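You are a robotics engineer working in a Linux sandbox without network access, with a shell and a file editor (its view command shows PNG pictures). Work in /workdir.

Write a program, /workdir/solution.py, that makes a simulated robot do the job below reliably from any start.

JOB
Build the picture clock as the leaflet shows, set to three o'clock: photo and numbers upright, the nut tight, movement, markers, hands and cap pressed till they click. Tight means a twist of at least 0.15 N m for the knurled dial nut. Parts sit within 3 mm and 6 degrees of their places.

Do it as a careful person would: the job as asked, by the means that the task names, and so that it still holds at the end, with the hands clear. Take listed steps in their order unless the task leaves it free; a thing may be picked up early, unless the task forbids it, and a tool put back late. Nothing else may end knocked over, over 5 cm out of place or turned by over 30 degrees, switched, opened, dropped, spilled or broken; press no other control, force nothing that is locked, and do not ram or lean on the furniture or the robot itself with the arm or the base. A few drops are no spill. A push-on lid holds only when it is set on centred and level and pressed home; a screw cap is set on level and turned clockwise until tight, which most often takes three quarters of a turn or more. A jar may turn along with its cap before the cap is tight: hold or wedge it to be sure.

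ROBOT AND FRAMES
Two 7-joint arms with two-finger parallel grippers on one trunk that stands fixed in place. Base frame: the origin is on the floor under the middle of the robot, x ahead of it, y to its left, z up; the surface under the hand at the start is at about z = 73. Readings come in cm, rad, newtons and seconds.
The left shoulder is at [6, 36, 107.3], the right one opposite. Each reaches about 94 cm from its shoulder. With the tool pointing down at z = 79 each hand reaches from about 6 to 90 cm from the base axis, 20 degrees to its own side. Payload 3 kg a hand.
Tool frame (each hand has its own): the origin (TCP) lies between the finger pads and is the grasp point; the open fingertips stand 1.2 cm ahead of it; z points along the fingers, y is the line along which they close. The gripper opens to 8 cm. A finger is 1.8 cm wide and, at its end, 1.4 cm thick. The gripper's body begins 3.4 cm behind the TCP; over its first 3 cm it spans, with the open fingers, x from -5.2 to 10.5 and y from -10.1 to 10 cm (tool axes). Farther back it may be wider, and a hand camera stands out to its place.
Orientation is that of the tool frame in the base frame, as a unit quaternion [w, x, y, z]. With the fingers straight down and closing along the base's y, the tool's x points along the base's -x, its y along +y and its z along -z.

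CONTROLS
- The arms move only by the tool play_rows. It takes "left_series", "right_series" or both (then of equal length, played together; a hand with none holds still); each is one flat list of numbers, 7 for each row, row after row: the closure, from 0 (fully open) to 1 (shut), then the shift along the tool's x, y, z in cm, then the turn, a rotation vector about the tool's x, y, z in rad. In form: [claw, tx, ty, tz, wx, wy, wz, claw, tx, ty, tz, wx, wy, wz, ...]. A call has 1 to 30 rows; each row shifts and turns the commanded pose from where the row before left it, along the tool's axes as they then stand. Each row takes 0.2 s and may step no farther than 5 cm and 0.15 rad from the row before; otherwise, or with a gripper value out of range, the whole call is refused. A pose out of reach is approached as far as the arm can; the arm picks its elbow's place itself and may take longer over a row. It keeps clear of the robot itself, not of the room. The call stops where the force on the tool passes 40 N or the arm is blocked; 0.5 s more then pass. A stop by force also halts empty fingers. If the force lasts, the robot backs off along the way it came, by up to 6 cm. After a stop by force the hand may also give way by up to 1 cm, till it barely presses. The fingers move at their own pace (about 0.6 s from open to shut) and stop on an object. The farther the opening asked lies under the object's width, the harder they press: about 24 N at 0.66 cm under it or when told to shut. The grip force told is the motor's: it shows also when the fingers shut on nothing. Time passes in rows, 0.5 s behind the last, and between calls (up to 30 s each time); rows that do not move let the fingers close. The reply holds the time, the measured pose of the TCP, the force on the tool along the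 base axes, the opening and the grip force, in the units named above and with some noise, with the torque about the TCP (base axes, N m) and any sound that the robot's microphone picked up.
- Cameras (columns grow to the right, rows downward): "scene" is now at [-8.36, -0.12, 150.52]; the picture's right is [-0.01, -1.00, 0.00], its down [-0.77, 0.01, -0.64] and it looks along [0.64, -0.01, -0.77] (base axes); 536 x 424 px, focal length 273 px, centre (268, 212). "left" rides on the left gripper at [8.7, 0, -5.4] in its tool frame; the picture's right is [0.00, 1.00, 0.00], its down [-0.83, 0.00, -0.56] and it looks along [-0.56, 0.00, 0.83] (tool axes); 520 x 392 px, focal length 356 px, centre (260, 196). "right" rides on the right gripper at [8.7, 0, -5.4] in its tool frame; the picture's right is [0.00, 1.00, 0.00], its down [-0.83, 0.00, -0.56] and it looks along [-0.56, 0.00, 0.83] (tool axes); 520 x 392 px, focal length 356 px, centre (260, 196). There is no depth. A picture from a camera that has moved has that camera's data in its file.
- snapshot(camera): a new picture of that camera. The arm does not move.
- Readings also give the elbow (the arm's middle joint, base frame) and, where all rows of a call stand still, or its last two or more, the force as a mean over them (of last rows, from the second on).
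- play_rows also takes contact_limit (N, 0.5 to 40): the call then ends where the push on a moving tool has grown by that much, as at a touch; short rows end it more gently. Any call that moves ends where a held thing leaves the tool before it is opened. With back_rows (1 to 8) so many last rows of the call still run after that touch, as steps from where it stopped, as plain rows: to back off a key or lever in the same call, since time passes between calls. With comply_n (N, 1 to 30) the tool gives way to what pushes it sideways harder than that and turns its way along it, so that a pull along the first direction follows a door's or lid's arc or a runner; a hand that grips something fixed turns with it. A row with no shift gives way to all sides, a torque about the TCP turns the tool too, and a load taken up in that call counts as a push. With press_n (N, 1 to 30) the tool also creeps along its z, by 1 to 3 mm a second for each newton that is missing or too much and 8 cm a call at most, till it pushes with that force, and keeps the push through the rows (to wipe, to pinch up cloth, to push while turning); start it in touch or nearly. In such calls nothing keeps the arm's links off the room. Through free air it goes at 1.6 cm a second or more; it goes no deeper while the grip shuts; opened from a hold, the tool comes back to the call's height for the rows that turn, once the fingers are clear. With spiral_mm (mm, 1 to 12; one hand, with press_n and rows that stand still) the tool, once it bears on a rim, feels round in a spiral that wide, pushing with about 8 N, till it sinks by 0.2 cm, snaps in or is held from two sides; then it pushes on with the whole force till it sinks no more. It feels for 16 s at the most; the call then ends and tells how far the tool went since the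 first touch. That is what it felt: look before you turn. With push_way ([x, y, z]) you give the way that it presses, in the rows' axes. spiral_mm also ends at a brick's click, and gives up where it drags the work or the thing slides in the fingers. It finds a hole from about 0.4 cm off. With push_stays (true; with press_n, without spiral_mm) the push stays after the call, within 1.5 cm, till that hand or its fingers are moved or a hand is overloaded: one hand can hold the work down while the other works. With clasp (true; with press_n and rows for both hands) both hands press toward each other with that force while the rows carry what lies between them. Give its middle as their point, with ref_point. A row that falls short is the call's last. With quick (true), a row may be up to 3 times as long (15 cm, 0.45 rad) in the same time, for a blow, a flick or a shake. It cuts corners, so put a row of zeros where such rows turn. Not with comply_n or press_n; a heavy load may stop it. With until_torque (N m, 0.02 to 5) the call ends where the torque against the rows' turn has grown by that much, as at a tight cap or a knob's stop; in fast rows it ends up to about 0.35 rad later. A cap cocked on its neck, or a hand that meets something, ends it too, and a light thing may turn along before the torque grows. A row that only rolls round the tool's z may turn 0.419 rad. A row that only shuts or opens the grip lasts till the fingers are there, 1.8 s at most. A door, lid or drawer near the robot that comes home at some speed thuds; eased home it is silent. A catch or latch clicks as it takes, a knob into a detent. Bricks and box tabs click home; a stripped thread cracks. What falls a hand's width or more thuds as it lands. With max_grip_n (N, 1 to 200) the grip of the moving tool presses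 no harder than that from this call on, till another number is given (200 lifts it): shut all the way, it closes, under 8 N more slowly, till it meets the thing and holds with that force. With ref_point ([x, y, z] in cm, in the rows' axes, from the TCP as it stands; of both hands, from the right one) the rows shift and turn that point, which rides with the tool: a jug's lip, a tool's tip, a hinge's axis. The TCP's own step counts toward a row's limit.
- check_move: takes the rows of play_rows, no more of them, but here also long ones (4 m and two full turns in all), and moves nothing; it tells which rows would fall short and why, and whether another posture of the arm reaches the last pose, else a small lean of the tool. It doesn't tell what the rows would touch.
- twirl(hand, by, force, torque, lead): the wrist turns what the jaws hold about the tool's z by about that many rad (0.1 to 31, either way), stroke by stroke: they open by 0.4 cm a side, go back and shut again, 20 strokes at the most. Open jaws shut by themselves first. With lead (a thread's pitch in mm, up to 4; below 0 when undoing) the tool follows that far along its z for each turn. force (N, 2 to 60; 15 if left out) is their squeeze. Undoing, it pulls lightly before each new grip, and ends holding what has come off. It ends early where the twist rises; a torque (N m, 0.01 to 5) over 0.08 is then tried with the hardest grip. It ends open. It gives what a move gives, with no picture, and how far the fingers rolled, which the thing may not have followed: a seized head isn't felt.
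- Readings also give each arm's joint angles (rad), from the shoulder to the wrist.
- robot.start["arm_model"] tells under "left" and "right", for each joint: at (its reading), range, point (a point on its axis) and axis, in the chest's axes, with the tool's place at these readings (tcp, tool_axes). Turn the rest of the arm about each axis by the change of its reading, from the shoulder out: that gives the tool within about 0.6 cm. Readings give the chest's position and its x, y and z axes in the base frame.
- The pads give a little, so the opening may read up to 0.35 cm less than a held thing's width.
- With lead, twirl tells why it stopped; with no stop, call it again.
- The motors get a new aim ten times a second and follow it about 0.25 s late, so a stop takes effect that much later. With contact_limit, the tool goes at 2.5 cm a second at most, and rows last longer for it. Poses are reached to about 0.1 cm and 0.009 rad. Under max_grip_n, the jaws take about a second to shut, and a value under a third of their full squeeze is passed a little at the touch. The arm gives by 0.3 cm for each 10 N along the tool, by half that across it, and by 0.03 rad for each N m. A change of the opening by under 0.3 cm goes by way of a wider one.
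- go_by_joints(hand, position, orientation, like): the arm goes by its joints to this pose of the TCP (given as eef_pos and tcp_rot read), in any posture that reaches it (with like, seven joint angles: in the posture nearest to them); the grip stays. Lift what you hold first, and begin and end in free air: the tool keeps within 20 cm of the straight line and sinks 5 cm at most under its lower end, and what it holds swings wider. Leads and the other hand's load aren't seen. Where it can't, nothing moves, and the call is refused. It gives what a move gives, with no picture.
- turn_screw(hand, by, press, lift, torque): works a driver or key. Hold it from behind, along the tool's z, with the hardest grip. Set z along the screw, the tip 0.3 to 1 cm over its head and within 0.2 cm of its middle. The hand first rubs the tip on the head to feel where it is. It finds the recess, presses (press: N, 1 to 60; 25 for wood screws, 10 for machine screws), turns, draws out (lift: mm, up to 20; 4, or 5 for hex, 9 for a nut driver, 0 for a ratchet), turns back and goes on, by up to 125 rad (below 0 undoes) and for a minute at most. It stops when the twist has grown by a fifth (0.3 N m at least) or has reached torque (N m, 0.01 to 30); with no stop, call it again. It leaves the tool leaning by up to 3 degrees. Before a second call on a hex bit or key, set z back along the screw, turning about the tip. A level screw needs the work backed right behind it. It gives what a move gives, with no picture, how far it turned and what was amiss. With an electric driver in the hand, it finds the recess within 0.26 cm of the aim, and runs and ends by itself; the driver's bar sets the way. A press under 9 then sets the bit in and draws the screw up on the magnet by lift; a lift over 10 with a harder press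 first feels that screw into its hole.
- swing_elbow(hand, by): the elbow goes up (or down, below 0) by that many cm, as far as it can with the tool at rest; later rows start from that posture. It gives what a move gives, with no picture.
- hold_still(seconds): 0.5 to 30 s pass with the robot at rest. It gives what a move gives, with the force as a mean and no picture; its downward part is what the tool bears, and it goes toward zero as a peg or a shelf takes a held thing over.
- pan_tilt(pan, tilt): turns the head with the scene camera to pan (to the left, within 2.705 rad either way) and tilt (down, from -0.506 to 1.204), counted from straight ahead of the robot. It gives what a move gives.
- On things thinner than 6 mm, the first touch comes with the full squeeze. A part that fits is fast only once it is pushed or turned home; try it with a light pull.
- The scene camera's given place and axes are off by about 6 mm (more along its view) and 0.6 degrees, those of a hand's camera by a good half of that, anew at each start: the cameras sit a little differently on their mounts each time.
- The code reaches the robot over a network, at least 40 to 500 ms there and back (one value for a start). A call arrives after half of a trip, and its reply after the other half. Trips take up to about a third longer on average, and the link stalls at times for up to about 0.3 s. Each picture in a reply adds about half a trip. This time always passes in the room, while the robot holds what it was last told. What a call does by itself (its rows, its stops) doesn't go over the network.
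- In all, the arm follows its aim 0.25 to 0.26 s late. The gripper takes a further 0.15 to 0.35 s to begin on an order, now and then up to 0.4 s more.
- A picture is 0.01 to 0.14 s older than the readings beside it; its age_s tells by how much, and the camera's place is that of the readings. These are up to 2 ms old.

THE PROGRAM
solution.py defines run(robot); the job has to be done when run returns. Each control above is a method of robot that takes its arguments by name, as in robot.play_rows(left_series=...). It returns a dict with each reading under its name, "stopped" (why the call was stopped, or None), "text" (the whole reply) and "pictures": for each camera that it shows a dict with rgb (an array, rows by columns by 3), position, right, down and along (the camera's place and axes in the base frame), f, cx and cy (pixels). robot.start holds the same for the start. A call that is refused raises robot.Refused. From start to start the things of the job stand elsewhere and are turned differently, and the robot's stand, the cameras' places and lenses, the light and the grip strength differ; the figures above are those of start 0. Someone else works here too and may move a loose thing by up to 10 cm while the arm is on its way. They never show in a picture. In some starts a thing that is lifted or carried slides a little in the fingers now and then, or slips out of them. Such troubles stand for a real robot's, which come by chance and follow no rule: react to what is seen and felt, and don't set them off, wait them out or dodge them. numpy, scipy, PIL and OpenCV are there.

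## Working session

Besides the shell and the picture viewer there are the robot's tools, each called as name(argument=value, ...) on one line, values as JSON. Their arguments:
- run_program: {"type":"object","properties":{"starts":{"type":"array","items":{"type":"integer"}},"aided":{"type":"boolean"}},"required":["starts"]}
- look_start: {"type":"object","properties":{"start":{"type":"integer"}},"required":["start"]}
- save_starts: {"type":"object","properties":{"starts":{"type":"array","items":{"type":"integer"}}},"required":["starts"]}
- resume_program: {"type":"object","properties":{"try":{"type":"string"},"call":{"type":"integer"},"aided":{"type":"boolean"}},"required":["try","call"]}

Start 0 reads:
t: 0.0
left_eef_pos: [61.95, 28.63, 106.05]
left_tcp_rot: [0.0, 0.0, 1.0, 0.0]
left_contact_force: [0.5, -0.5, -0.3]
left_wrist_torque: [0.0, 0.02, 0.0]
left_width: 8.01
left_grasp_force: 0.0
left_joint angles: [0.077, 0.059, 0.056, 2.023, -0.003, 1.059, 0.134]
left_elbow: [15.91, 34.96, 138.5]
right_eef_pos: [53.54, -23.04, 99.64]
right_tcp_rot: [0.0, 0.0, 1.0, 0.0]
right_contact_force: [0.3, -0.3, -0.2]
right_wrist_torque: [-0.02, 0.02, -0.03]
right_width: 7.98
right_grasp_force: 0.0
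right_joint angles: [0.18, -0.068, 0.086, 2.356, 0.007, 0.853, 0.26]
right_elbow: [12.09, -34.12, 139.5]
chest position: [0.01, 0.01, 107.3]
chest axes: [[1.0, 0.0004, 0.0], [-0.0004, 1.0, 0.0], [0.0, 0.0, 1.0]]
head pan, tilt: [-0.016, 0.878]
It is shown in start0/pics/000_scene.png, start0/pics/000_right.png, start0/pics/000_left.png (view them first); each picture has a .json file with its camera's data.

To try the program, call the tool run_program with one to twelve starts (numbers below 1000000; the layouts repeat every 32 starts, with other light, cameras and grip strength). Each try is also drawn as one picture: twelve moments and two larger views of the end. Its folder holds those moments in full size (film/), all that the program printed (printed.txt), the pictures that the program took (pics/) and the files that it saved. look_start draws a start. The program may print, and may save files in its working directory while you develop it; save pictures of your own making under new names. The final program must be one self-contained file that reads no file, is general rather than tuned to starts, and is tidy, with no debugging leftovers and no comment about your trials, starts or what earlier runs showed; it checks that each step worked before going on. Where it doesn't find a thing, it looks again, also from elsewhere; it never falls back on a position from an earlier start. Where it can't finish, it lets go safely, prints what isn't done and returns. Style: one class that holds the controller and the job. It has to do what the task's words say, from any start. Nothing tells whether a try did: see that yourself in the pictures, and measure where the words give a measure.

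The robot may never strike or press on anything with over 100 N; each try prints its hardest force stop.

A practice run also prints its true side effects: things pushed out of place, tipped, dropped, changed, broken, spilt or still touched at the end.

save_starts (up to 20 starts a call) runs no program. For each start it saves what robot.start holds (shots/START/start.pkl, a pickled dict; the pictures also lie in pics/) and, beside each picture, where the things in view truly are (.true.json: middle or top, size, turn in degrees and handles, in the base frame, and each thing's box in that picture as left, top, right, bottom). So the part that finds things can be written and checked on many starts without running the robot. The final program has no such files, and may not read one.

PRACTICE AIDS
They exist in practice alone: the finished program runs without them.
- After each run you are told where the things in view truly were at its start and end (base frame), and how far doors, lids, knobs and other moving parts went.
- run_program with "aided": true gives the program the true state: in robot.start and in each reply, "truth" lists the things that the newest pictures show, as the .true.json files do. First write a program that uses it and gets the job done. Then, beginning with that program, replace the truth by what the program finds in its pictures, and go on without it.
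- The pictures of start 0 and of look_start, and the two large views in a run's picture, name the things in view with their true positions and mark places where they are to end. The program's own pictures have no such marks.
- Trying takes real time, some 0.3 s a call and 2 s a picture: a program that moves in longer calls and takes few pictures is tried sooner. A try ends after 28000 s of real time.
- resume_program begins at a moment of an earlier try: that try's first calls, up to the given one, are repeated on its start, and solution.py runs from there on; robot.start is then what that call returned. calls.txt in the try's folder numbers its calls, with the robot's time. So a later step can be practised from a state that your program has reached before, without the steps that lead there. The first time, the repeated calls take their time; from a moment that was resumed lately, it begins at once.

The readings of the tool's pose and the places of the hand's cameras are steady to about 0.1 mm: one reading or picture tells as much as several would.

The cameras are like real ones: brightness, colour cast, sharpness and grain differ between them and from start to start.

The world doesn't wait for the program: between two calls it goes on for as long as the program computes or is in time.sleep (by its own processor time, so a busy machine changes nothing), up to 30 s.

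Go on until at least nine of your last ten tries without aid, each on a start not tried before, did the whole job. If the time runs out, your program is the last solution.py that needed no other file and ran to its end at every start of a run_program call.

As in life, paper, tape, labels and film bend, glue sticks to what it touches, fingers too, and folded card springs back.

```bash
cd /workdir; ls -laR . | head -50; cat start0/pics/*.json; nproc; free -g
```

```text
.:
total 16
drwxr-xr-x  4 agent agent 4096 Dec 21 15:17 .
drwxr-xr-x 22 root  root  4096 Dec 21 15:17 ..
drwxr-xr-x  2 agent agent 4096 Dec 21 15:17 pics
drwxr-xr-x  3 agent agent 4096 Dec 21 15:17 start0

./pics:
total 8
drwxr-xr-x 2 agent agent 4096 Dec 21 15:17 .
drwxr-xr-x 4 agent agent 4096 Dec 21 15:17 ..

./start0:
total 12
drwxr-xr-x 3 agent agent 4096 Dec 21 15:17 .
drwxr-xr-x 4 agent agent 4096 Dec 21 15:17 ..
drwxr-xr-x 2 agent agent 4096 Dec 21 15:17 pics

./start0/pics:
total 872
drwxr-xr-x 2 agent agent   4096 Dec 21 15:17 .
drwxr-xr-x 3 agent agent   4096 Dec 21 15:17 ..
-rw-r--r-- 1 agent agent    192 Jan  1  1970 000_left.json
-rw-r--r-- 1 agent agent 265096 Jan  1  1970 000_left.png
-rw-r--r-- 1 agent agent    195 Jan  1  1970 000_right.json
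-rw-r--r-- 1 agent agent 267539 Jan  1  1970 000_right.png
-rw-r--r-- 1 agent agent    197 Jan  1  1970 000_scene.json
-rw-r--r-- 1 agent agent 332622 Jan  1  1970 000_scene.png
{"position": [53.24, 28.61, 111.49], "right": [0.0002, 1.0, -0.0015], "down": [0.827, 0.0007, 0.5621], "along": [0.5621, -0.0014, -0.827], "f": 356.2, "cx": 260.0, "cy": 196.0, "age_s": 0.023}{"position": [44.91, -23.08, 104.98], "right": [-0.0001, 1.0, -0.0018], "down": [0.8269, 0.001, 0.5623], "along": [0.5623, -0.0014, -0.8269], "f": 356.2, "cx": 260.0, "cy": 196.0, "age_s": 0.021}{"position": [-8.36, -0.12, 150.52], "right": [-0.0146, -0.9999, 0.0], "down": [-0.7692, 0.0113, -0.6389], "along": [0.6388, -0.0093, -0.7693], "f": 272.6, "cx": 268.0, "cy": 212.0, "age_s": 0.029}2
               total        used        free      shared  buff/cache   available
Mem:               3           0           3           0           0           3
Swap:              0           0           0
```

View /workdir/start0/pics/000_scene.png

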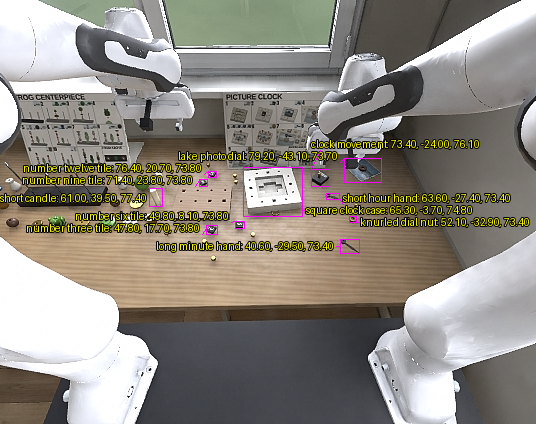

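View /workdir/start0/pics/000_right.png

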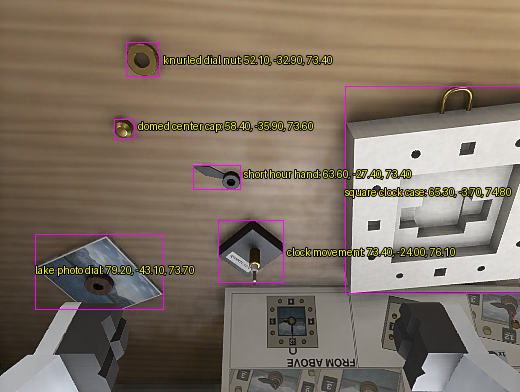

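View /workdir/start0/pics/000_left.png

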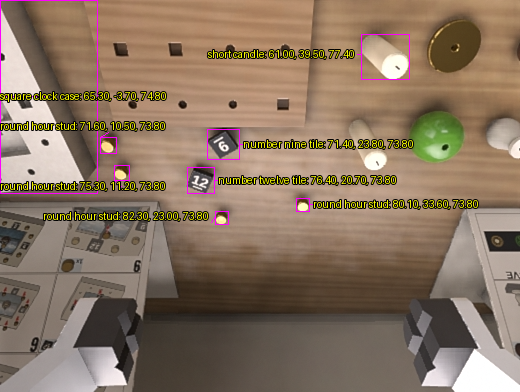

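save_starts(starts=[0,1,2,3,4,5,6,7,8,9,10,11,12,13,14,15])

```text
shots/0: start.pkl, pics/000_scene.true.json, pics/000_right.true.json, pics/000_left.true.json
shots/1: start.pkl, pics/000_scene.true.json, pics/000_right.true.json, pics/000_left.true.json
shots/2: start.pkl, pics/000_scene.true.json, pics/000_right.true.json, pics/000_left.true.json
shots/3: start.pkl, pics/000_scene.true.json, pics/000_right.true.json, pics/000_left.true.json
shots/4: start.pkl, pics/000_scene.true.json, pics/000_right.true.json, pics/000_left.true.json
shots/5: start.pkl, pics/000_scene.true.json, pics/000_right.true.json, pics/000_left.true.json
shots/6: start.pkl, pics/000_scene.true.json, pics/000_right.true.json, pics/000_left.true.json
shots/7: start.pkl, pics/000_scene.true.json, pics/000_right.true.json, pics/000_left.true.json
shots/8: start.pkl, pics/000_scene.true.json, pics/000_right.true.json, pics/000_left.true.json
shots/9: start.pkl, pics/000_scene.true.json, pics/000_right.true.json, pics/000_left.true.json
shots/10: start.pkl, pics/000_scene.true.json, pics/000_right.true.json, pics/000_left.true.json
shots/11: start.pkl, pics/000_scene.true.json, pics/000_right.true.json, pics/000_left.true.json
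shots/12: start.pkl, pics/000_scene.true.json, pics/000_right.true.json, pics/000_left.true.json
shots/13: start.pkl, pics/000_scene.true.json, pics/000_right.true.json, pics/000_left.true.json
shots/14: start.pkl, pics/000_scene.true.json, pics/000_right.true.json, pics/000_left.true.json
shots/15: start.pkl, pics/000_scene.true.json, pics/000_right.true.json, pics/000_left.true.json
```

look_start(start=1)

```text
t: 0.0
left_eef_pos: [61.61, 14.49, 101.54]
left_tcp_rot: [0.0, 0.0, 1.0, 0.0]
left_contact_force: [-1.1, -0.5, 0.2]
left_wrist_torque: [-0.02, -0.01, -0.03]
left_width: 8.01
left_grasp_force: 0.1
left_joint angles: [0.295, 0.197, 0.077, 1.962, -0.017, 0.984, 0.38]
left_elbow: [19.65, 31.31, 136.76]
right_eef_pos: [42.28, -32.34, 104.32]
right_tcp_rot: [0.0, 0.0, 1.0, 0.0]
right_contact_force: [-0.3, 0.1, 0.7]
right_wrist_torque: [-0.02, 0.0, 0.01]
right_width: 8.01
right_grasp_force: 0.1
right_joint angles: [0.038, -0.541, 0.059, 2.677, 0.037, 1.005, 0.072]
right_elbow: [-3.34, -36.09, 138.64]
chest position: [-0.0, 0.03, 107.29]
chest axes: [[1.0, 0.0, 0.0], [0.0, 1.0, 0.0], [0.0, 0.0, 1.0]]
head pan, tilt: [-0.147, 0.866]
pictures: runs/002_start1/pics/000_scene.png, runs/002_start1/pics/000_right.png, runs/002_start1/pics/000_left.png
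```

```bash
cd /workdir; ls -R shots/0; cat shots/0/pics/000_scene.true.json; echo; cat shots/0/pics/000_right.true.json; echo;  cat shots/0/pics/000_left.true.json; python3 -c "
import pickle
d=pickle.load(open('shots/0/start.pkl','rb'))
for k,v in d.items():
    if k=='pictures':
        for c,p in v.items(): print(c,{a:(b if a!='rgb' else b.shape) for a,b in p.items()})
    else: print(k,v)
"; python3 -V; pip list 2>/dev/null
```

```text
shots/0:
pics
start.pkl

shots/0/pics:
000_left.json
000_left.png
000_left.true.json
000_right.json
000_right.png
000_right.true.json
000_scene.json
000_scene.png
000_scene.true.json
{"time_s": 0.0, "things": [{"name": "square clock case", "centre": [65.3, -3.7, 74.8], "size": [20.0, 22.6, 3.6], "yaw": 97.0, "tilt": 0, "foot_top_z": [73.0, 76.6], "box": [243, 167, 302, 216]}, {"name": "lake photo dial", "centre": [79.2, -43.1, 73.7], "size": [11.2, 11.2, 1.4], "yaw": 27.0, "tilt": 0, "foot_top_z": [73.0, 74.4], "box": [344, 158, 381, 182]}, {"name": "clock movement", "centre": [73.4, -24.0, 76.1], "size": [5.0, 5.8, 6.3], "yaw": 45.0, "tilt": 0, "foot_top_z": [73.0, 79.3], "box": [311, 169, 329, 186]}, {"name": "knurled dial nut", "centre": [52.1, -32.9, 73.4], "size": [2.6, 2.6, 0.8], "yaw": 45.0, "tilt": 0, "foot_top_z": [73.0, 73.8], "box": [349, 216, 356, 222]}, {"name": "number twelve tile", "centre": [76.4, 20.7, 73.8], "size": [2.6, 2.6, 1.7], "yaw": 66.0, "tilt": 0, "foot_top_z": [73.0, 74.7], "box": [208, 171, 216, 177]}, {"name": "number three tile", "centre": [47.8, 17.7, 73.8], "size": [2.6, 2.6, 1.7], "yaw": 157.0, "tilt": 0, "foot_top_z": [73.0, 74.7], "box": [206, 225, 217, 234]}, {"name": "number six tile", "centre": [49.8, 8.1, 73.8], "size": [2.6, 2.6, 1.7], "yaw": -4.0, "tilt": 0, "foot_top_z": [73.0, 74.7], "box":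 [235, 221, 244, 228]}, {"name": "number nine tile", "centre": [71.4, 23.8, 73.8], "size": [2.6, 2.6, 1.7], "yaw": -58.0, "tilt": 0, "foot_top_z": [73.0, 74.7], "box": [199, 179, 207, 186]}, {"name": "round hour stud", "centre": [75.3, 11.2, 73.8], "size": [1.6, 1.6, 1.7], "yaw": -85.0, "tilt": 0, "foot_top_z": [73.0, 74.7]}, {"name": "round hour stud", "centre": [80.1, 33.6, 73.8], "size": [1.6, 1.6, 1.7], "yaw": -132.0, "tilt": 0, "foot_top_z": [73.0, 74.7]}, {"name": "round hour stud", "centre": [82.3, 23.0, 73.8], "size": [1.6, 1.6, 1.7], "yaw": -112.0, "tilt": 0, "foot_top_z": [73.0, 74.7]}, {"name": "round hour stud", "centre": [71.6, 10.5, 73.8], "size": [1.6, 1.6, 1.7], "yaw": 77.0, "tilt": 0, "foot_top_z": [73.0, 74.7]}, {"name": "short hour hand", "centre": [63.6, -27.4, 73.4], "size": [5.1, 1.8, 0.8], "yaw": -112.0, "tilt": 0, "foot_top_z": [73.0, 73.8], "box": [326, 193, 339, 199]}, {"name": "long minute hand", "centre": [40.6, -29.5, 73.4], "size": [1.8, 7.1, 0.8], "yaw": 135.0, "tilt": 0, "foot_top_z": [73.0, 73.8], "box": [340, 239, 359, 253]}, {"name": "domed center cap", "centre": [58.4, -35.9, 73.6], "size": [1.6, 1.6, 1.2], "yaw": 178.0, "tilt": 0, "foot_top_z": [73.0, 74.1]}, {"name": "short candle", "centre": [61.0, 39.5, 77.4], "size": [2.2, 2.2, 8.8], "yaw": -90.0, "tilt": 0, "foot_top_z": [73.0, 81.8], "box": [149, 188, 162, 206]}]}
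{"time_s": 0.0, "things": [{"name": "square clock case", "centre": [65.3, -3.7, 74.8], "size": [20.0, 22.6, 3.6], "yaw": 97.0, "tilt": 0, "foot_top_z": [73.0, 76.6], "box": [345, 86, 520, 293]}, {"name": "lake photo dial", "centre": [79.2, -43.1, 73.7], "size": [11.2, 11.2, 1.4], "yaw": 27.0, "tilt": 0, "foot_top_z": [73.0, 74.4], "box": [35, 234, 163, 309]}, {"name": "clock movement", "centre": [73.4, -24.0, 76.1], "size": [5.0, 5.8, 6.3], "yaw": 45.0, "tilt": 0, "foot_top_z": [73.0, 79.3], "box": [218, 220, 283, 282]}, {"name": "knurled dial nut", "centre": [52.1, -32.9, 73.4], "size": [2.6, 2.6, 0.8], "yaw": 45.0, "tilt": 0, "foot_top_z": [73.0, 73.8], "box": [126, 42, 159, 76]}, {"name": "number twelve tile", "centre": [76.4, 20.7, 73.8], "size": [2.6, 2.6, 1.7], "yaw": 66.0, "tilt": 0, "foot_top_z": [73.0, 74.7]}, {"name": "number three tile", "centre": [47.8, 17.7, 73.8], "size": [2.6, 2.6, 1.7], "yaw": 157.0, "tilt": 0, "foot_top_z": [73.0, 74.7]}, {"name": "number six tile", "centre": [49.8, 8.1, 73.8], "size": [2.6, 2.6, 1.7], "yaw": -4.0, "tilt": 0, "foot_top_z": [73.0, 74.7]}, {"name": "number nine tile", "centre": [71.4, 23.8, 73.8], "size": [2.6, 2.6, 1.7], "yaw": -58.0, "tilt": 0, "foot_top_z": [73.0, 74.7]}, {"name": "round hour stud", "centre": [75.3, 11.2, 73.8], "size": [1.6, 1.6, 1.7], "yaw": -85.0, "tilt": 0, "foot_top_z": [73.0, 74.7]}, {"name": "round hour stud", "centre": [80.1, 33.6, 73.8], "size": [1.6, 1.6, 1.7], "yaw": -132.0, "tilt": 0, "foot_top_z": [73.0, 74.7]}, {"name": "round hour stud", "centre": [82.3, 23.0, 73.8], "size": [1.6, 1.6, 1.7], "yaw": -112.0, "tilt": 0, "foot_top_z": [73.0, 74.7]}, {"name": "round hour stud", "centre": [71.6, 10.5, 73.8], "size": [1.6, 1.6, 1.7], "yaw": 77.0, "tilt": 0, "foot_top_z": [73.0, 74.7]}, {"name":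 "short hour hand", "centre": [63.6, -27.4, 73.4], "size": [5.1, 1.8, 0.8], "yaw": -112.0, "tilt": 0, "foot_top_z": [73.0, 73.8], "box": [193, 165, 240, 189]}, {"name": "long minute hand", "centre": [40.6, -29.5, 73.4], "size": [1.8, 7.1, 0.8], "yaw": 135.0, "tilt": 0, "foot_top_z": [73.0, 73.8]}, {"name": "domed center cap", "centre": [58.4, -35.9, 73.6], "size": [1.6, 1.6, 1.2], "yaw": 178.0, "tilt": 0, "foot_top_z": [73.0, 74.1], "box": [114, 119, 134, 138]}, {"name": "short candle", "centre": [61.0, 39.5, 77.4], "size": [2.2, 2.2, 8.8], "yaw": -90.0, "tilt": 0, "foot_top_z": [73.0, 81.8]}]}
{"time_s": 0.0, "things": [{"name": "square clock case", "centre": [65.3, -3.7, 74.8], "size": [20.0, 22.6, 3.6], "yaw": 97.0, "tilt": 0, "foot_top_z": [73.0, 76.6], "box": [0, 0, 97, 193]}, {"name": "lake photo dial", "centre": [79.2, -43.1, 73.7], "size": [11.2, 11.2, 1.4], "yaw": 27.0, "tilt": 0, "foot_top_z": [73.0, 74.4]}, {"name": "clock movement", "centre": [73.4, -24.0, 76.1], "size": [5.0, 5.8, 6.3], "yaw": 45.0, "tilt": 0, "foot_top_z": [73.0, 79.3]}, {"name": "knurled dial nut", "centre": [52.1, -32.9, 73.4], "size": [2.6, 2.6, 0.8], "yaw": 45.0, "tilt": 0, "foot_top_z": [73.0, 73.8]}, {"name": "number twelve tile", "centre": [76.4, 20.7, 73.8], "size": [2.6, 2.6, 1.7], "yaw": 66.0, "tilt": 0, "foot_top_z": [73.0, 74.7], "box": [187, 167, 214, 193]}, {"name": "number three tile", "centre": [47.8, 17.7, 73.8], "size": [2.6, 2.6, 1.7], "yaw": 157.0, "tilt": 0, "foot_top_z": [73.0, 74.7]}, {"name": "number six tile", "centre": [49.8, 8.1, 73.8], "size": [2.6, 2.6, 1.7], "yaw": -4.0, "tilt": 0, "foot_top_z": [73.0, 74.7]}, {"name": "number nine tile", "centre": [71.4, 23.8, 73.8], "size": [2.6, 2.6, 1.7], "yaw": -58.0, "tilt": 0, "foot_top_z": [73.0, 74.7], "box": [207, 129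, 239, 159]}, {"name": "round hour stud", "centre": [75.3, 11.2, 73.8], "size": [1.6, 1.6, 1.7], "yaw": -85.0, "tilt": 0, "foot_top_z": [73.0, 74.7], "box": [114, 165, 129, 180]}, {"name": "round hour stud", "centre": [80.1, 33.6, 73.8], "size": [1.6, 1.6, 1.7], "yaw": -132.0, "tilt": 0, "foot_top_z": [73.0, 74.7], "box": [296, 198, 309, 211]}, {"name": "round hour stud", "centre": [82.3, 23.0, 73.8], "size": [1.6, 1.6, 1.7], "yaw": -112.0, "tilt": 0, "foot_top_z": [73.0, 74.7], "box": [215, 211, 228, 224]}, {"name": "round hour stud", "centre": [71.6, 10.5, 73.8], "size": [1.6, 1.6, 1.7], "yaw": 77.0, "tilt": 0, "foot_top_z": [73.0, 74.7], "box": [100, 137, 116, 153]}, {"name": "short hour hand", "centre": [63.6, -27.4, 73.4], "size": [5.1, 1.8, 0.8], "yaw": -112.0, "tilt": 0, "foot_top_z": [73.0, 73.8]}, {"name": "long minute hand", "centre": [40.6, -29.5, 73.4], "size": [1.8, 7.1, 0.8], "yaw": 135.0, "tilt": 0, "foot_top_z": [73.0, 73.8]}, {"name": "domed center cap", "centre": [58.4, -35.9, 73.6], "size": [1.6, 1.6, 1.2], "yaw": 178.0, "tilt": 0, "foot_top_z": [73.0, 74.1]}, {"name": "short candle", "centre": [61.0, 39.5, 77.4], "size": [2.2, 2.2, 8.8], "yaw": -90.0, "tilt": 0, "foot_top_z": [73.0, 81.8], "box": [361, 34, 409, 79]}]}stopped None
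text t: 0.0
left_eef_pos: [61.95, 28.63, 106.05]
left_tcp_rot: [0.0, 0.0, 1.0, 0.0]
left_contact_force: [0.5, -0.5, -0.3]
left_wrist_torque: [0.0, 0.02, 0.0]
left_width: 8.01
left_grasp_force: 0.0
left_joint angles: [0.077, 0.059, 0.056, 2.023, -0.003, 1.059, 0.134]
left_elbow: [15.91, 34.96, 138.5]
right_eef_pos: [53.54, -23.04, 99.64]
right_tcp_rot: [0.0, 0.0, 1.0, 0.0]
right_contact_force: [0.3, -0.3, -0.2]
right_wrist_torque: [-0.02, 0.02, -0.03]
right_width: 7.98
right_grasp_force: 0.0
right_joint angles: [0.18, -0.068, 0.086, 2.356, 0.007, 0.853, 0.26]
right_elbow: [12.09, -34.12, 139.5]
chest position: [0.01, 0.01, 107.3]
chest axes: [[1.0, 0.0004, 0.0], [-0.0004, 1.0, 0.0], [0.0, 0.0, 1.0]]
head pan, tilt: [-0.016, 0.878]
t 0.0
left_eef_pos [61.95, 28.63, 106.05]
left_tcp_rot [0.0, 0.0, 1.0, 0.0]
left_contact_force [0.5, -0.5, -0.3]
left_wrist_torque [0.0, 0.02, 0.0]
left_width 8.01
left_grasp_force 0.0
left_joint angles [0.077, 0.059, 0.056, 2.023, -0.003, 1.059, 0.134]
left_elbow [15.91, 34.96, 138.5]
right_eef_pos [53.54, -23.04, 99.64]
right_tcp_rot [0.0, 0.0, 1.0, 0.0]
right_contact_force [0.3, -0.3, -0.2]
right_wrist_torque [-0.02, 0.02, -0.03]
right_width 7.98
right_grasp_force 0.0
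right_joint angles [0.18, -0.068, 0.086, 2.356, 0.007, 0.853, 0.26]
right_elbow [12.09, -34.12, 139.5]
chest position [0.01, 0.01, 107.3]
chest axes [[1.0, 0.0004, 0.0], [-0.0004, 1.0, 0.0], [0.0, 0.0, 1.0]]
head pan, tilt [-0.016, 0.878]
scene {'position': array([-8.3600e+00, -1.2000e-01,  1.5052e+02]), 'right': array([-0.0146, -0.9999,  0.    ]), 'down': array([-0.7692,  0.0113, -0.6389]), 'along': array([ 0.6388, -0.0093, -0.7693]), 'f': 272.6, 'cx': 268.0, 'cy': 212.0, 'age_s': 0.029, 'rgb': (424, 536, 3)}
right {'position': array([ 44.91, -23.08, 104.98]), 'right': array([-1.0e-04,  1.0e+00, -1.8e-03]), 'down': array([0.8269, 0.001 , 0.5623]), 'along': array([ 0.5623, -0.0014, -0.8269]), 'f': 356.2, 'cx': 260.0, 'cy': 196.0, 'age_s': 0.021, 'rgb': (392, 520, 3)}
left {'position': array([ 53.24,  28.61, 111.49]), 'right': array([ 2.0e-04,  1.0e+00, -1.5e-03]), 'down': array([8.270e-01, 7.000e-04, 5.621e-01]), 'along': array([ 0.5621, -0.0014, -0.827 ]), 'f': 356.2, 'cx': 260.0, 'cy': 196.0, 'age_s': 0.023, 'rgb': (392, 520, 3)}
arm_model {'left': {'at': [0.07679, 0.05917, 0.0555, 2.02284, -0.00367, 1.05976, 0.13439], 'range': [[-2.86234, 2.86234], [-1.72788, 1.72788], [-2.86234, 2.86234], [0.10472, 3.03687], [-2.86234, 2.86234], [-0.57596, 3.12414], [-3.64774, 2.07694]], 'point': [[6.0, 36.0, 0.0], [6.0, 36.0, 0.0], [7.86, 35.86, 31.54], [16.03, 34.77, 31.06], [53.22, 29.79, 19.47], [53.22, 29.79, 19.47], [61.94, 28.61, 8.77]], 'axis': [[0.0, 0.0, -1.0], [0.0767, 0.9971, 0.0], [-0.0589, 0.0045, -0.9983], [0.1318, 0.9913, -0.0033], [-0.8644, 0.1165, 0.4891], [0.1336, 0.991, 0.0], [0.0, 0.0, 1.0]], 'slides': [False, False, False, False, False, False, False], 'tcp': [61.94, 28.61, -1.23], 'tool_axes': [[-1.0, -0.0004, 0.0], [-0.0004, 1.0, 0.0], [0.0, 0.0, -1.0]]}, 'right':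 {'at': [0.17942, -0.06754, 0.0857, 2.35602, 0.00768, 0.85294, 0.25953], 'range': [[-2.86234, 2.86234], [-1.72788, 1.72788], [-2.86234, 2.86234], [0.10472, 3.03687], [-2.86234, 2.86234], [-0.57596, 3.12414], [-3.64774, 2.07694]], 'point': [[6.0, -36.0, 0.0], [6.0, -36.0, 0.0], [3.9, -36.38, 31.53], [11.85, -34.22, 32.08], [45.02, -25.33, 13.03], [45.02, -25.33, 13.03], [53.53, -23.07, 2.33]], 'axis': [[0.0, 0.0, 1.0], [-0.1785, 0.9839, 0.0], [-0.0663, -0.012, 0.9977], [-0.2619, 0.9651, -0.0058], [0.7278, 0.1936, -0.6579], [-0.257, 0.9664, 0.0], [-0.0001, 0.0, -1.0]], 'slides': [False, False, False, False, False, False, False], 'tcp': [53.53, -23.07, -7.67], 'tool_axes': [[-1.0, -0.0004, 0.0001], [-0.0004, 1.0, 0.0], [-0.0001, 0.0, -1.0]]}}
Python 3.13.15
```

View /workdir/runs/002_start1/pics/000_scene.png

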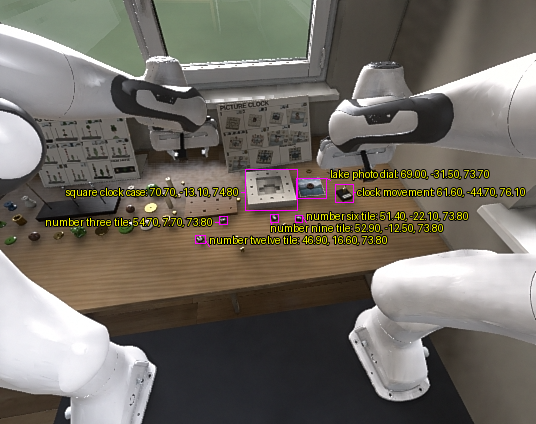

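```bash
cd /workdir; mkdir -p v; python3 -c "
import cv2,numpy as np
for g in range(2):
  ims=[cv2.resize(cv2.imread(f'shots/{i}/pics/000_scene.png')[70:310],None,fx=1.6,fy=1.6,interpolation=cv2.INTER_CUBIC) for i in range(g*8,g*8+8)]
  cv2.imwrite(f'v/m{g}.png',np.vstack([np.hstack(ims[j*2:j*2+2]) for j in range(4)]))
"
python3 - <<'E'
import json
for i in range(16):
    print('---',i)
    seen={}
    for c in ['scene','left','right']:
        for t in json.load(open(f'/workdir/shots/{i}/pics/000_{c}.true.json'))['things']:
            seen[(t['name'],tuple(t['centre']))]=t
    print('; '.join(f"{t['name']} {t['centre'][0]},{t['centre'][1]},{t['centre'][2]} y{t['yaw']:.0f}" for t in seen.values()))
E
```

```text
--- 0
square clock case 65.3,-3.7,74.8 y97; lake photo dial 79.2,-43.1,73.7 y27; clock movement 73.4,-24.0,76.1 y45; knurled dial nut 52.1,-32.9,73.4 y45; number twelve tile 76.4,20.7,73.8 y66; number three tile 47.8,17.7,73.8 y157; number six tile 49.8,8.1,73.8 y-4; number nine tile 71.4,23.8,73.8 y-58; round hour stud 75.3,11.2,73.8 y-85; round hour stud 80.1,33.6,73.8 y-132; round hour stud 82.3,23.0,73.8 y-112; round hour stud 71.6,10.5,73.8 y77; short hour hand 63.6,-27.4,73.4 y-112; long minute hand 40.6,-29.5,73.4 y135; domed center cap 58.4,-35.9,73.6 y178; short candle 61.0,39.5,77.4 y-90
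--- 1
square clock case 70.7,-13.1,74.8 y-91; lake photo dial 69.0,-31.5,73.7 y-92; clock movement 61.6,-44.7,76.1 y-75; knurled dial nut 79.7,-33.6,73.4 y18; number twelve tile 46.9,16.6,73.8 y-57; number three tile 54.7,7.7,73.8 y-166; number six tile 51.4,-22.1,73.8 y-21; number nine tile 52.9,-12.5,73.8 y106; round hour stud 64.9,0.9,73.8 y0; round hour stud 48.6,-16.1,73.8 y114; round hour stud 71.1,28.2,73.8 y-78; round hour stud 79.0,25.2,73.8 y4; round hour stud 71.5,26.6,73.8 y146; round hour stud 61.2,27.2,73.8 y54; short hour hand 73.1,-55.9,73.4 y8; long minute hand 76.0,-44.0,73.4 y-49
--- 2
square clock case 69.3,-3.0,74.8 y-90; lake photo dial 53.3,-22.9,73.7 y-71; clock movement 88.1,-40.5,76.1 y3; knurled dial nut 78.3,-21.3,73.4 y69; number twelve tile 65.4,9.8,73.9 y26; number three tile 41.9,10.1,73.8 y24; number six tile 47.8,16.5,73.8 y150; number nine tile 79.7,16.2,73.8 y164; round hour stud 78.1,23.6,73.8 y159; round hour stud 55.8,32.5,73.8 y1; round hour stud 77.2,12.1,73.8 y170; round hour stud 71.4,36.5,73.8 y-99; round hour stud 87.8,30.0,73.8 y105; short hour hand 73.9,-31.1,73.4 y-56; long minute hand 62.5,-36.7,73.4 y-106; domed center cap 73.4,-18.4,73.6 y-176
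--- 3
square clock case 70.4,-17.1,74.8 y-91; lake photo dial 83.6,-53.0,73.7 y-45; clock movement 55.3,-34.9,76.1 y75; knurled dial nut 62.5,-32.2,73.4 y5; number twelve tile 63.1,20.3,73.8 y-25; number three tile 45.8,16.7,73.8 y-132; number nine tile 53.5,-8.2,73.8 y65; round hour stud 82.1,2.3,73.8 y62; round hour stud 60.4,15.6,74.7 y1; round hour stud 61.8,-6.0,73.8 y145; round hour stud 81.2,-4.2,73.8 y177; round hour stud 76.0,9.1,73.8 y-68; short hour hand 68.6,-46.2,73.4 y-6; long minute hand 76.5,-40.3,73.4 y87; short candle 66.0,24.5,77.4 y-90; marker rack 66.0,7.5,73.8 y-90
--- 4
square clock case 64.6,-2.7,74.8 y-89; lake photo dial 46.6,-23.6,73.7 y-19; clock movement 46.1,-45.9,76.1 y-30; knurled dial nut 60.1,-20.8,73.4 y-115; number twelve tile 47.0,18.6,73.8 y53; number three tile 41.9,1.9,73.8 y1; number six tile 38.2,12.8,73.8 y58; number nine tile 36.4,6.7,73.8 y-45; round hour stud 74.8,18.3,73.8 y-142; round hour stud 65.4,41.1,73.8 y107; round hour stud 75.8,38.8,73.8 y61; round hour stud 74.9,26.9,73.8 y-131; round hour stud 74.9,13.5,73.8 y165; short hour hand 64.6,-44.4,73.4 y-30; long minute hand 87.7,-28.5,73.4 y-172; domed center cap 69.9,-33.4,73.6 y-146
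--- 5
square clock case 43.3,-8.5,74.8 y105; lake photo dial 72.4,-8.5,73.7 y25; clock movement 85.8,-45.5,76.1 y27; knurled dial nut 54.3,-26.4,73.4 y-17; number twelve tile 80.3,10.7,73.8 y-21; number three tile 80.1,34.4,73.8 y100; number six tile 89.7,11.6,73.8 y-36; number nine tile 83.6,17.0,73.8 y-36; round hour stud 85.7,26.1,73.8 y-100; round hour stud 69.1,1.7,73.8 y-149; round hour stud 78.4,1.8,73.8 y96; round hour stud 62.1,-0.1,73.8 y9; round hour stud 61.6,-9.8,73.8 y96; short hour hand 77.8,-37.7,73.4 y165; long minute hand 63.3,-25.7,73.4 y-176; domed center cap 54.7,-46.8,73.6 y145
--- 6
square clock case 66.4,-13.5,74.8 y-91; lake photo dial 39.9,-18.3,73.7 y70; clock movement 68.4,-33.7,76.1 y171; knurled dial nut 81.2,-27.4,73.4 y-101; number twelve tile 52.8,0.2,73.9 y63; number three tile 44.3,12.3,73.8 y-62; number six tile 47.2,3.3,73.8 y-93; number nine tile 75.0,2.3,73.8 y-101; round hour stud 73.7,18.1,73.8 y-120; round hour stud 77.8,11.1,73.8 y73; round hour stud 50.9,-10.2,73.8 y95; round hour stud 70.6,3.0,73.8 y-155; round hour stud 73.0,12.1,73.8 y32; short hour hand 82.0,-34.5,73.4 y92; long minute hand 57.8,-43.0,73.4 y-178; domed center cap 73.9,-49.0,73.6 y139
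--- 7
square clock case 70.3,-15.8,74.8 y-92; lake photo dial 41.8,-37.1,73.7 y89; clock movement 69.2,-51.4,76.1 y-135; knurled dial nut 50.7,-26.5,73.4 y-66; number twelve tile 50.0,14.0,73.8 y-10; number three tile 77.9,23.7,73.8 y-111; number six tile 65.2,-1.7,73.8 y-54; number nine tile 51.5,-10.4,73.8 y54; round hour stud 44.7,-9.0,73.8 y11; round hour stud 84.2,16.3,73.8 y-23; round hour stud 78.6,18.5,73.8 y-129; round hour stud 47.9,-15.9,73.8 y146; round hour stud 64.4,25.5,73.8 y-89; short hour hand 79.2,-55.0,73.4 y128; long minute hand 71.3,-39.5,73.4 y130; domed center cap 80.0,-36.0,73.6 y-67
--- 8
square clock case 69.3,-3.0,74.8 y-90; lake photo dial 69.6,-27.7,73.7 y-29; clock movement 86.4,-36.9,76.1 y-166; knurled dial nut 66.4,-39.6,73.4 y-76; number twelve tile 52.1,3.4,73.8 y160; number three tile 75.6,28.5,73.9 y-113; number six tile 52.7,24.6,73.8 y-88; number nine tile 78.1,18.2,73.8 y99; round hour stud 77.9,10.2,73.8 y-93; round hour stud 81.1,28.9,73.8 y25; round hour stud 61.3,35.1,73.8 y54; round hour stud 85.5,33.5,73.8 y127; round hour stud 70.3,39.5,73.8 y-150; short hour hand 47.2,-14.2,73.4 y-142; long minute hand 48.4,-33.1,73.4 y-123; domed center cap 79.1,-17.3,73.6 y150
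--- 9
square clock case 69.3,-13.0,74.8 y-90; lake photo dial 71.6,-54.8,73.7 y-33; clock movement 59.0,-49.8,76.1 y6; knurled dial nut 74.4,-42.9,73.4 y48; number twelve tile 54.3,23.2,73.8 y-157; number three tile 79.1,5.2,73.8 y-153; number six tile 81.4,0.0,73.8 y174; number nine tile 49.1,-14.1,73.8 y-89; round hour stud 83.2,26.4,73.8 y22; round hour stud 65.0,25.9,73.8 y-165; round hour stud 81.3,18.8,73.8 y27; round hour stud 52.5,-18.0,73.8 y180; round hour stud 73.4,-0.3,73.8 y-79; short hour hand 91.6,-36.6,73.4 y18; long minute hand 54.0,-28.3,73.4 y-139; domed center cap 72.1,-27.3,73.6 y-98
--- 10
square clock case 64.3,7.0,74.8 y-90; lake photo dial 67.9,-14.1,73.7 y162; clock movement 48.3,-20.9,76.1 y-30; number twelve tile 84.6,31.5,73.8 y-20; number three tile 60.7,20.1,73.9 y163; number six tile 44.5,5.3,73.8 y39; number nine tile 74.6,45.5,73.8 y179; round hour stud 82.6,36.6,73.8 y15; round hour stud 72.3,23.6,73.8 y53; round hour stud 44.6,11.5,73.8 y-155; round hour stud 54.2,18.4,73.8 y143; round hour stud 75.8,31.7,73.8 y31; round hour stud 45.1,26.4,73.8 y177; round hour stud 48.0,16.7,73.8 y84; short hour hand 72.5,-33.1,73.4 y56; long minute hand 61.5,-28.2,73.4 y68
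--- 11
square clock case 68.9,-31.2,74.8 y-180; lake photo dial 51.1,-63.8,73.7 y-126; clock movement 73.8,-58.1,76.1 y22; knurled dial nut 58.1,-49.5,73.4 y173; number twelve tile 52.6,12.4,73.8 y52; number three tile 84.3,-2.0,73.8 y10; number six tile 77.7,8.8,73.8 y-104; number nine tile 45.9,-12.5,73.8 y5; round hour stud 70.3,-13.9,73.8 y65; round hour stud 48.4,8.3,73.8 y5; round hour stud 53.9,-38.3,73.8 y-23; round hour stud 80.0,15.6,73.8 y98; round hour stud 59.6,-14.7,73.8 y91; round hour stud 45.3,-4.8,73.8 y-179; round hour stud 67.9,-11.7,73.8 y-77; round hour stud 50.2,-16.1,73.8 y-9
--- 12
square clock case 68.4,-15.7,74.8 y-90; lake photo dial 57.2,-35.2,73.7 y-23; clock movement 59.5,-48.5,76.1 y129; knurled dial nut 75.1,-30.4,73.4 y-69; number twelve tile 43.9,10.0,73.8 y-117; number three tile 46.7,-7.6,73.8 y-97; number six tile 46.6,-16.1,73.8 y-86; number nine tile 60.4,10.2,74.7 y-90; round hour stud 77.2,13.3,73.8 y161; round hour stud 78.3,7.2,73.8 y-66; round hour stud 77.2,-2.6,73.8 y91; round hour stud 71.1,23.2,73.8 y177; round hour stud 61.8,21.9,73.8 y123; round hour stud 50.0,8.2,73.8 y108; round hour stud 51.2,-9.2,73.8 y95; round hour stud 81.2,-0.2,73.8 y-70
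--- 13
square clock case 69.3,-18.0,74.8 y-90; lake photo dial 62.9,-40.5,73.7 y-84; clock movement 73.7,-56.1,76.1 y-113; knurled dial nut 53.1,-32.0,73.4 y-76; number twelve tile 85.9,4.5,73.8 y140; number three tile 41.7,-1.7,73.8 y7; number six tile 80.8,-5.1,73.8 y108; number nine tile 51.9,-23.7,73.8 y-40; round hour stud 83.4,9.7,73.8 y-64; round hour stud 53.4,-5.2,73.8 y175; round hour stud 78.1,9.3,73.8 y96; round hour stud 80.9,-0.5,73.8 y36; round hour stud 52.0,-11.2,73.8 y-74; short hour hand 59.5,-53.2,73.4 y-175; long minute hand 78.9,-41.3,73.4 y89; domed center cap 53.1,-43.8,73.6 y-167
--- 14
square clock case 64.4,-10.1,74.8 y-90; lake photo dial 61.0,-49.6,73.7 y84; clock movement 73.9,-54.3,76.1 y-174; knurled dial nut 44.8,-38.2,73.4 y55; number twelve tile 41.3,-6.5,73.8 y-81; number three tile 78.2,17.1,73.8 y-174; number six tile 44.2,-15.2,73.8 y76; number nine tile 80.1,23.2,73.8 y94; round hour stud 66.8,28.0,73.7 y-135; round hour stud 49.8,-9.4,73.8 y33; round hour stud 73.6,25.9,73.8 y169; round hour stud 72.7,12.5,73.8 y-17; short hour hand 92.8,-37.5,73.4 y-120; long minute hand 83.6,-39.5,73.4 y-131; domed center cap 66.9,-32.3,73.6 y147; marker rack 61.0,12.5,73.8 y-90
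--- 15
square clock case 70.3,-22.0,74.8 y-89; lake photo dial 66.6,-43.8,73.7 y-166; clock movement 73.6,-59.7,76.1 y-87; knurled dial nut 77.2,-47.9,73.4 y-115; number twelve tile 53.8,6.0,73.8 y-44; number six tile 77.7,-3.6,73.8 y-12; number nine tile 48.1,3.0,73.8 y118; round hour stud 53.3,-13.8,73.8 y-51; round hour stud 53.3,-19.1,73.8 y-163; round hour stud 86.6,5.8,73.8 y-16; round hour stud 81.3,0.9,73.8 y0; round hour stud 46.6,-9.4,73.8 y107; round hour stud 53.1,-8.7,73.8 y54; short hour hand 53.4,-33.0,73.4 y-128; long minute hand 83.6,-53.2,73.4 y-147; domed center cap 54.7,-52.0,73.6 y37
```

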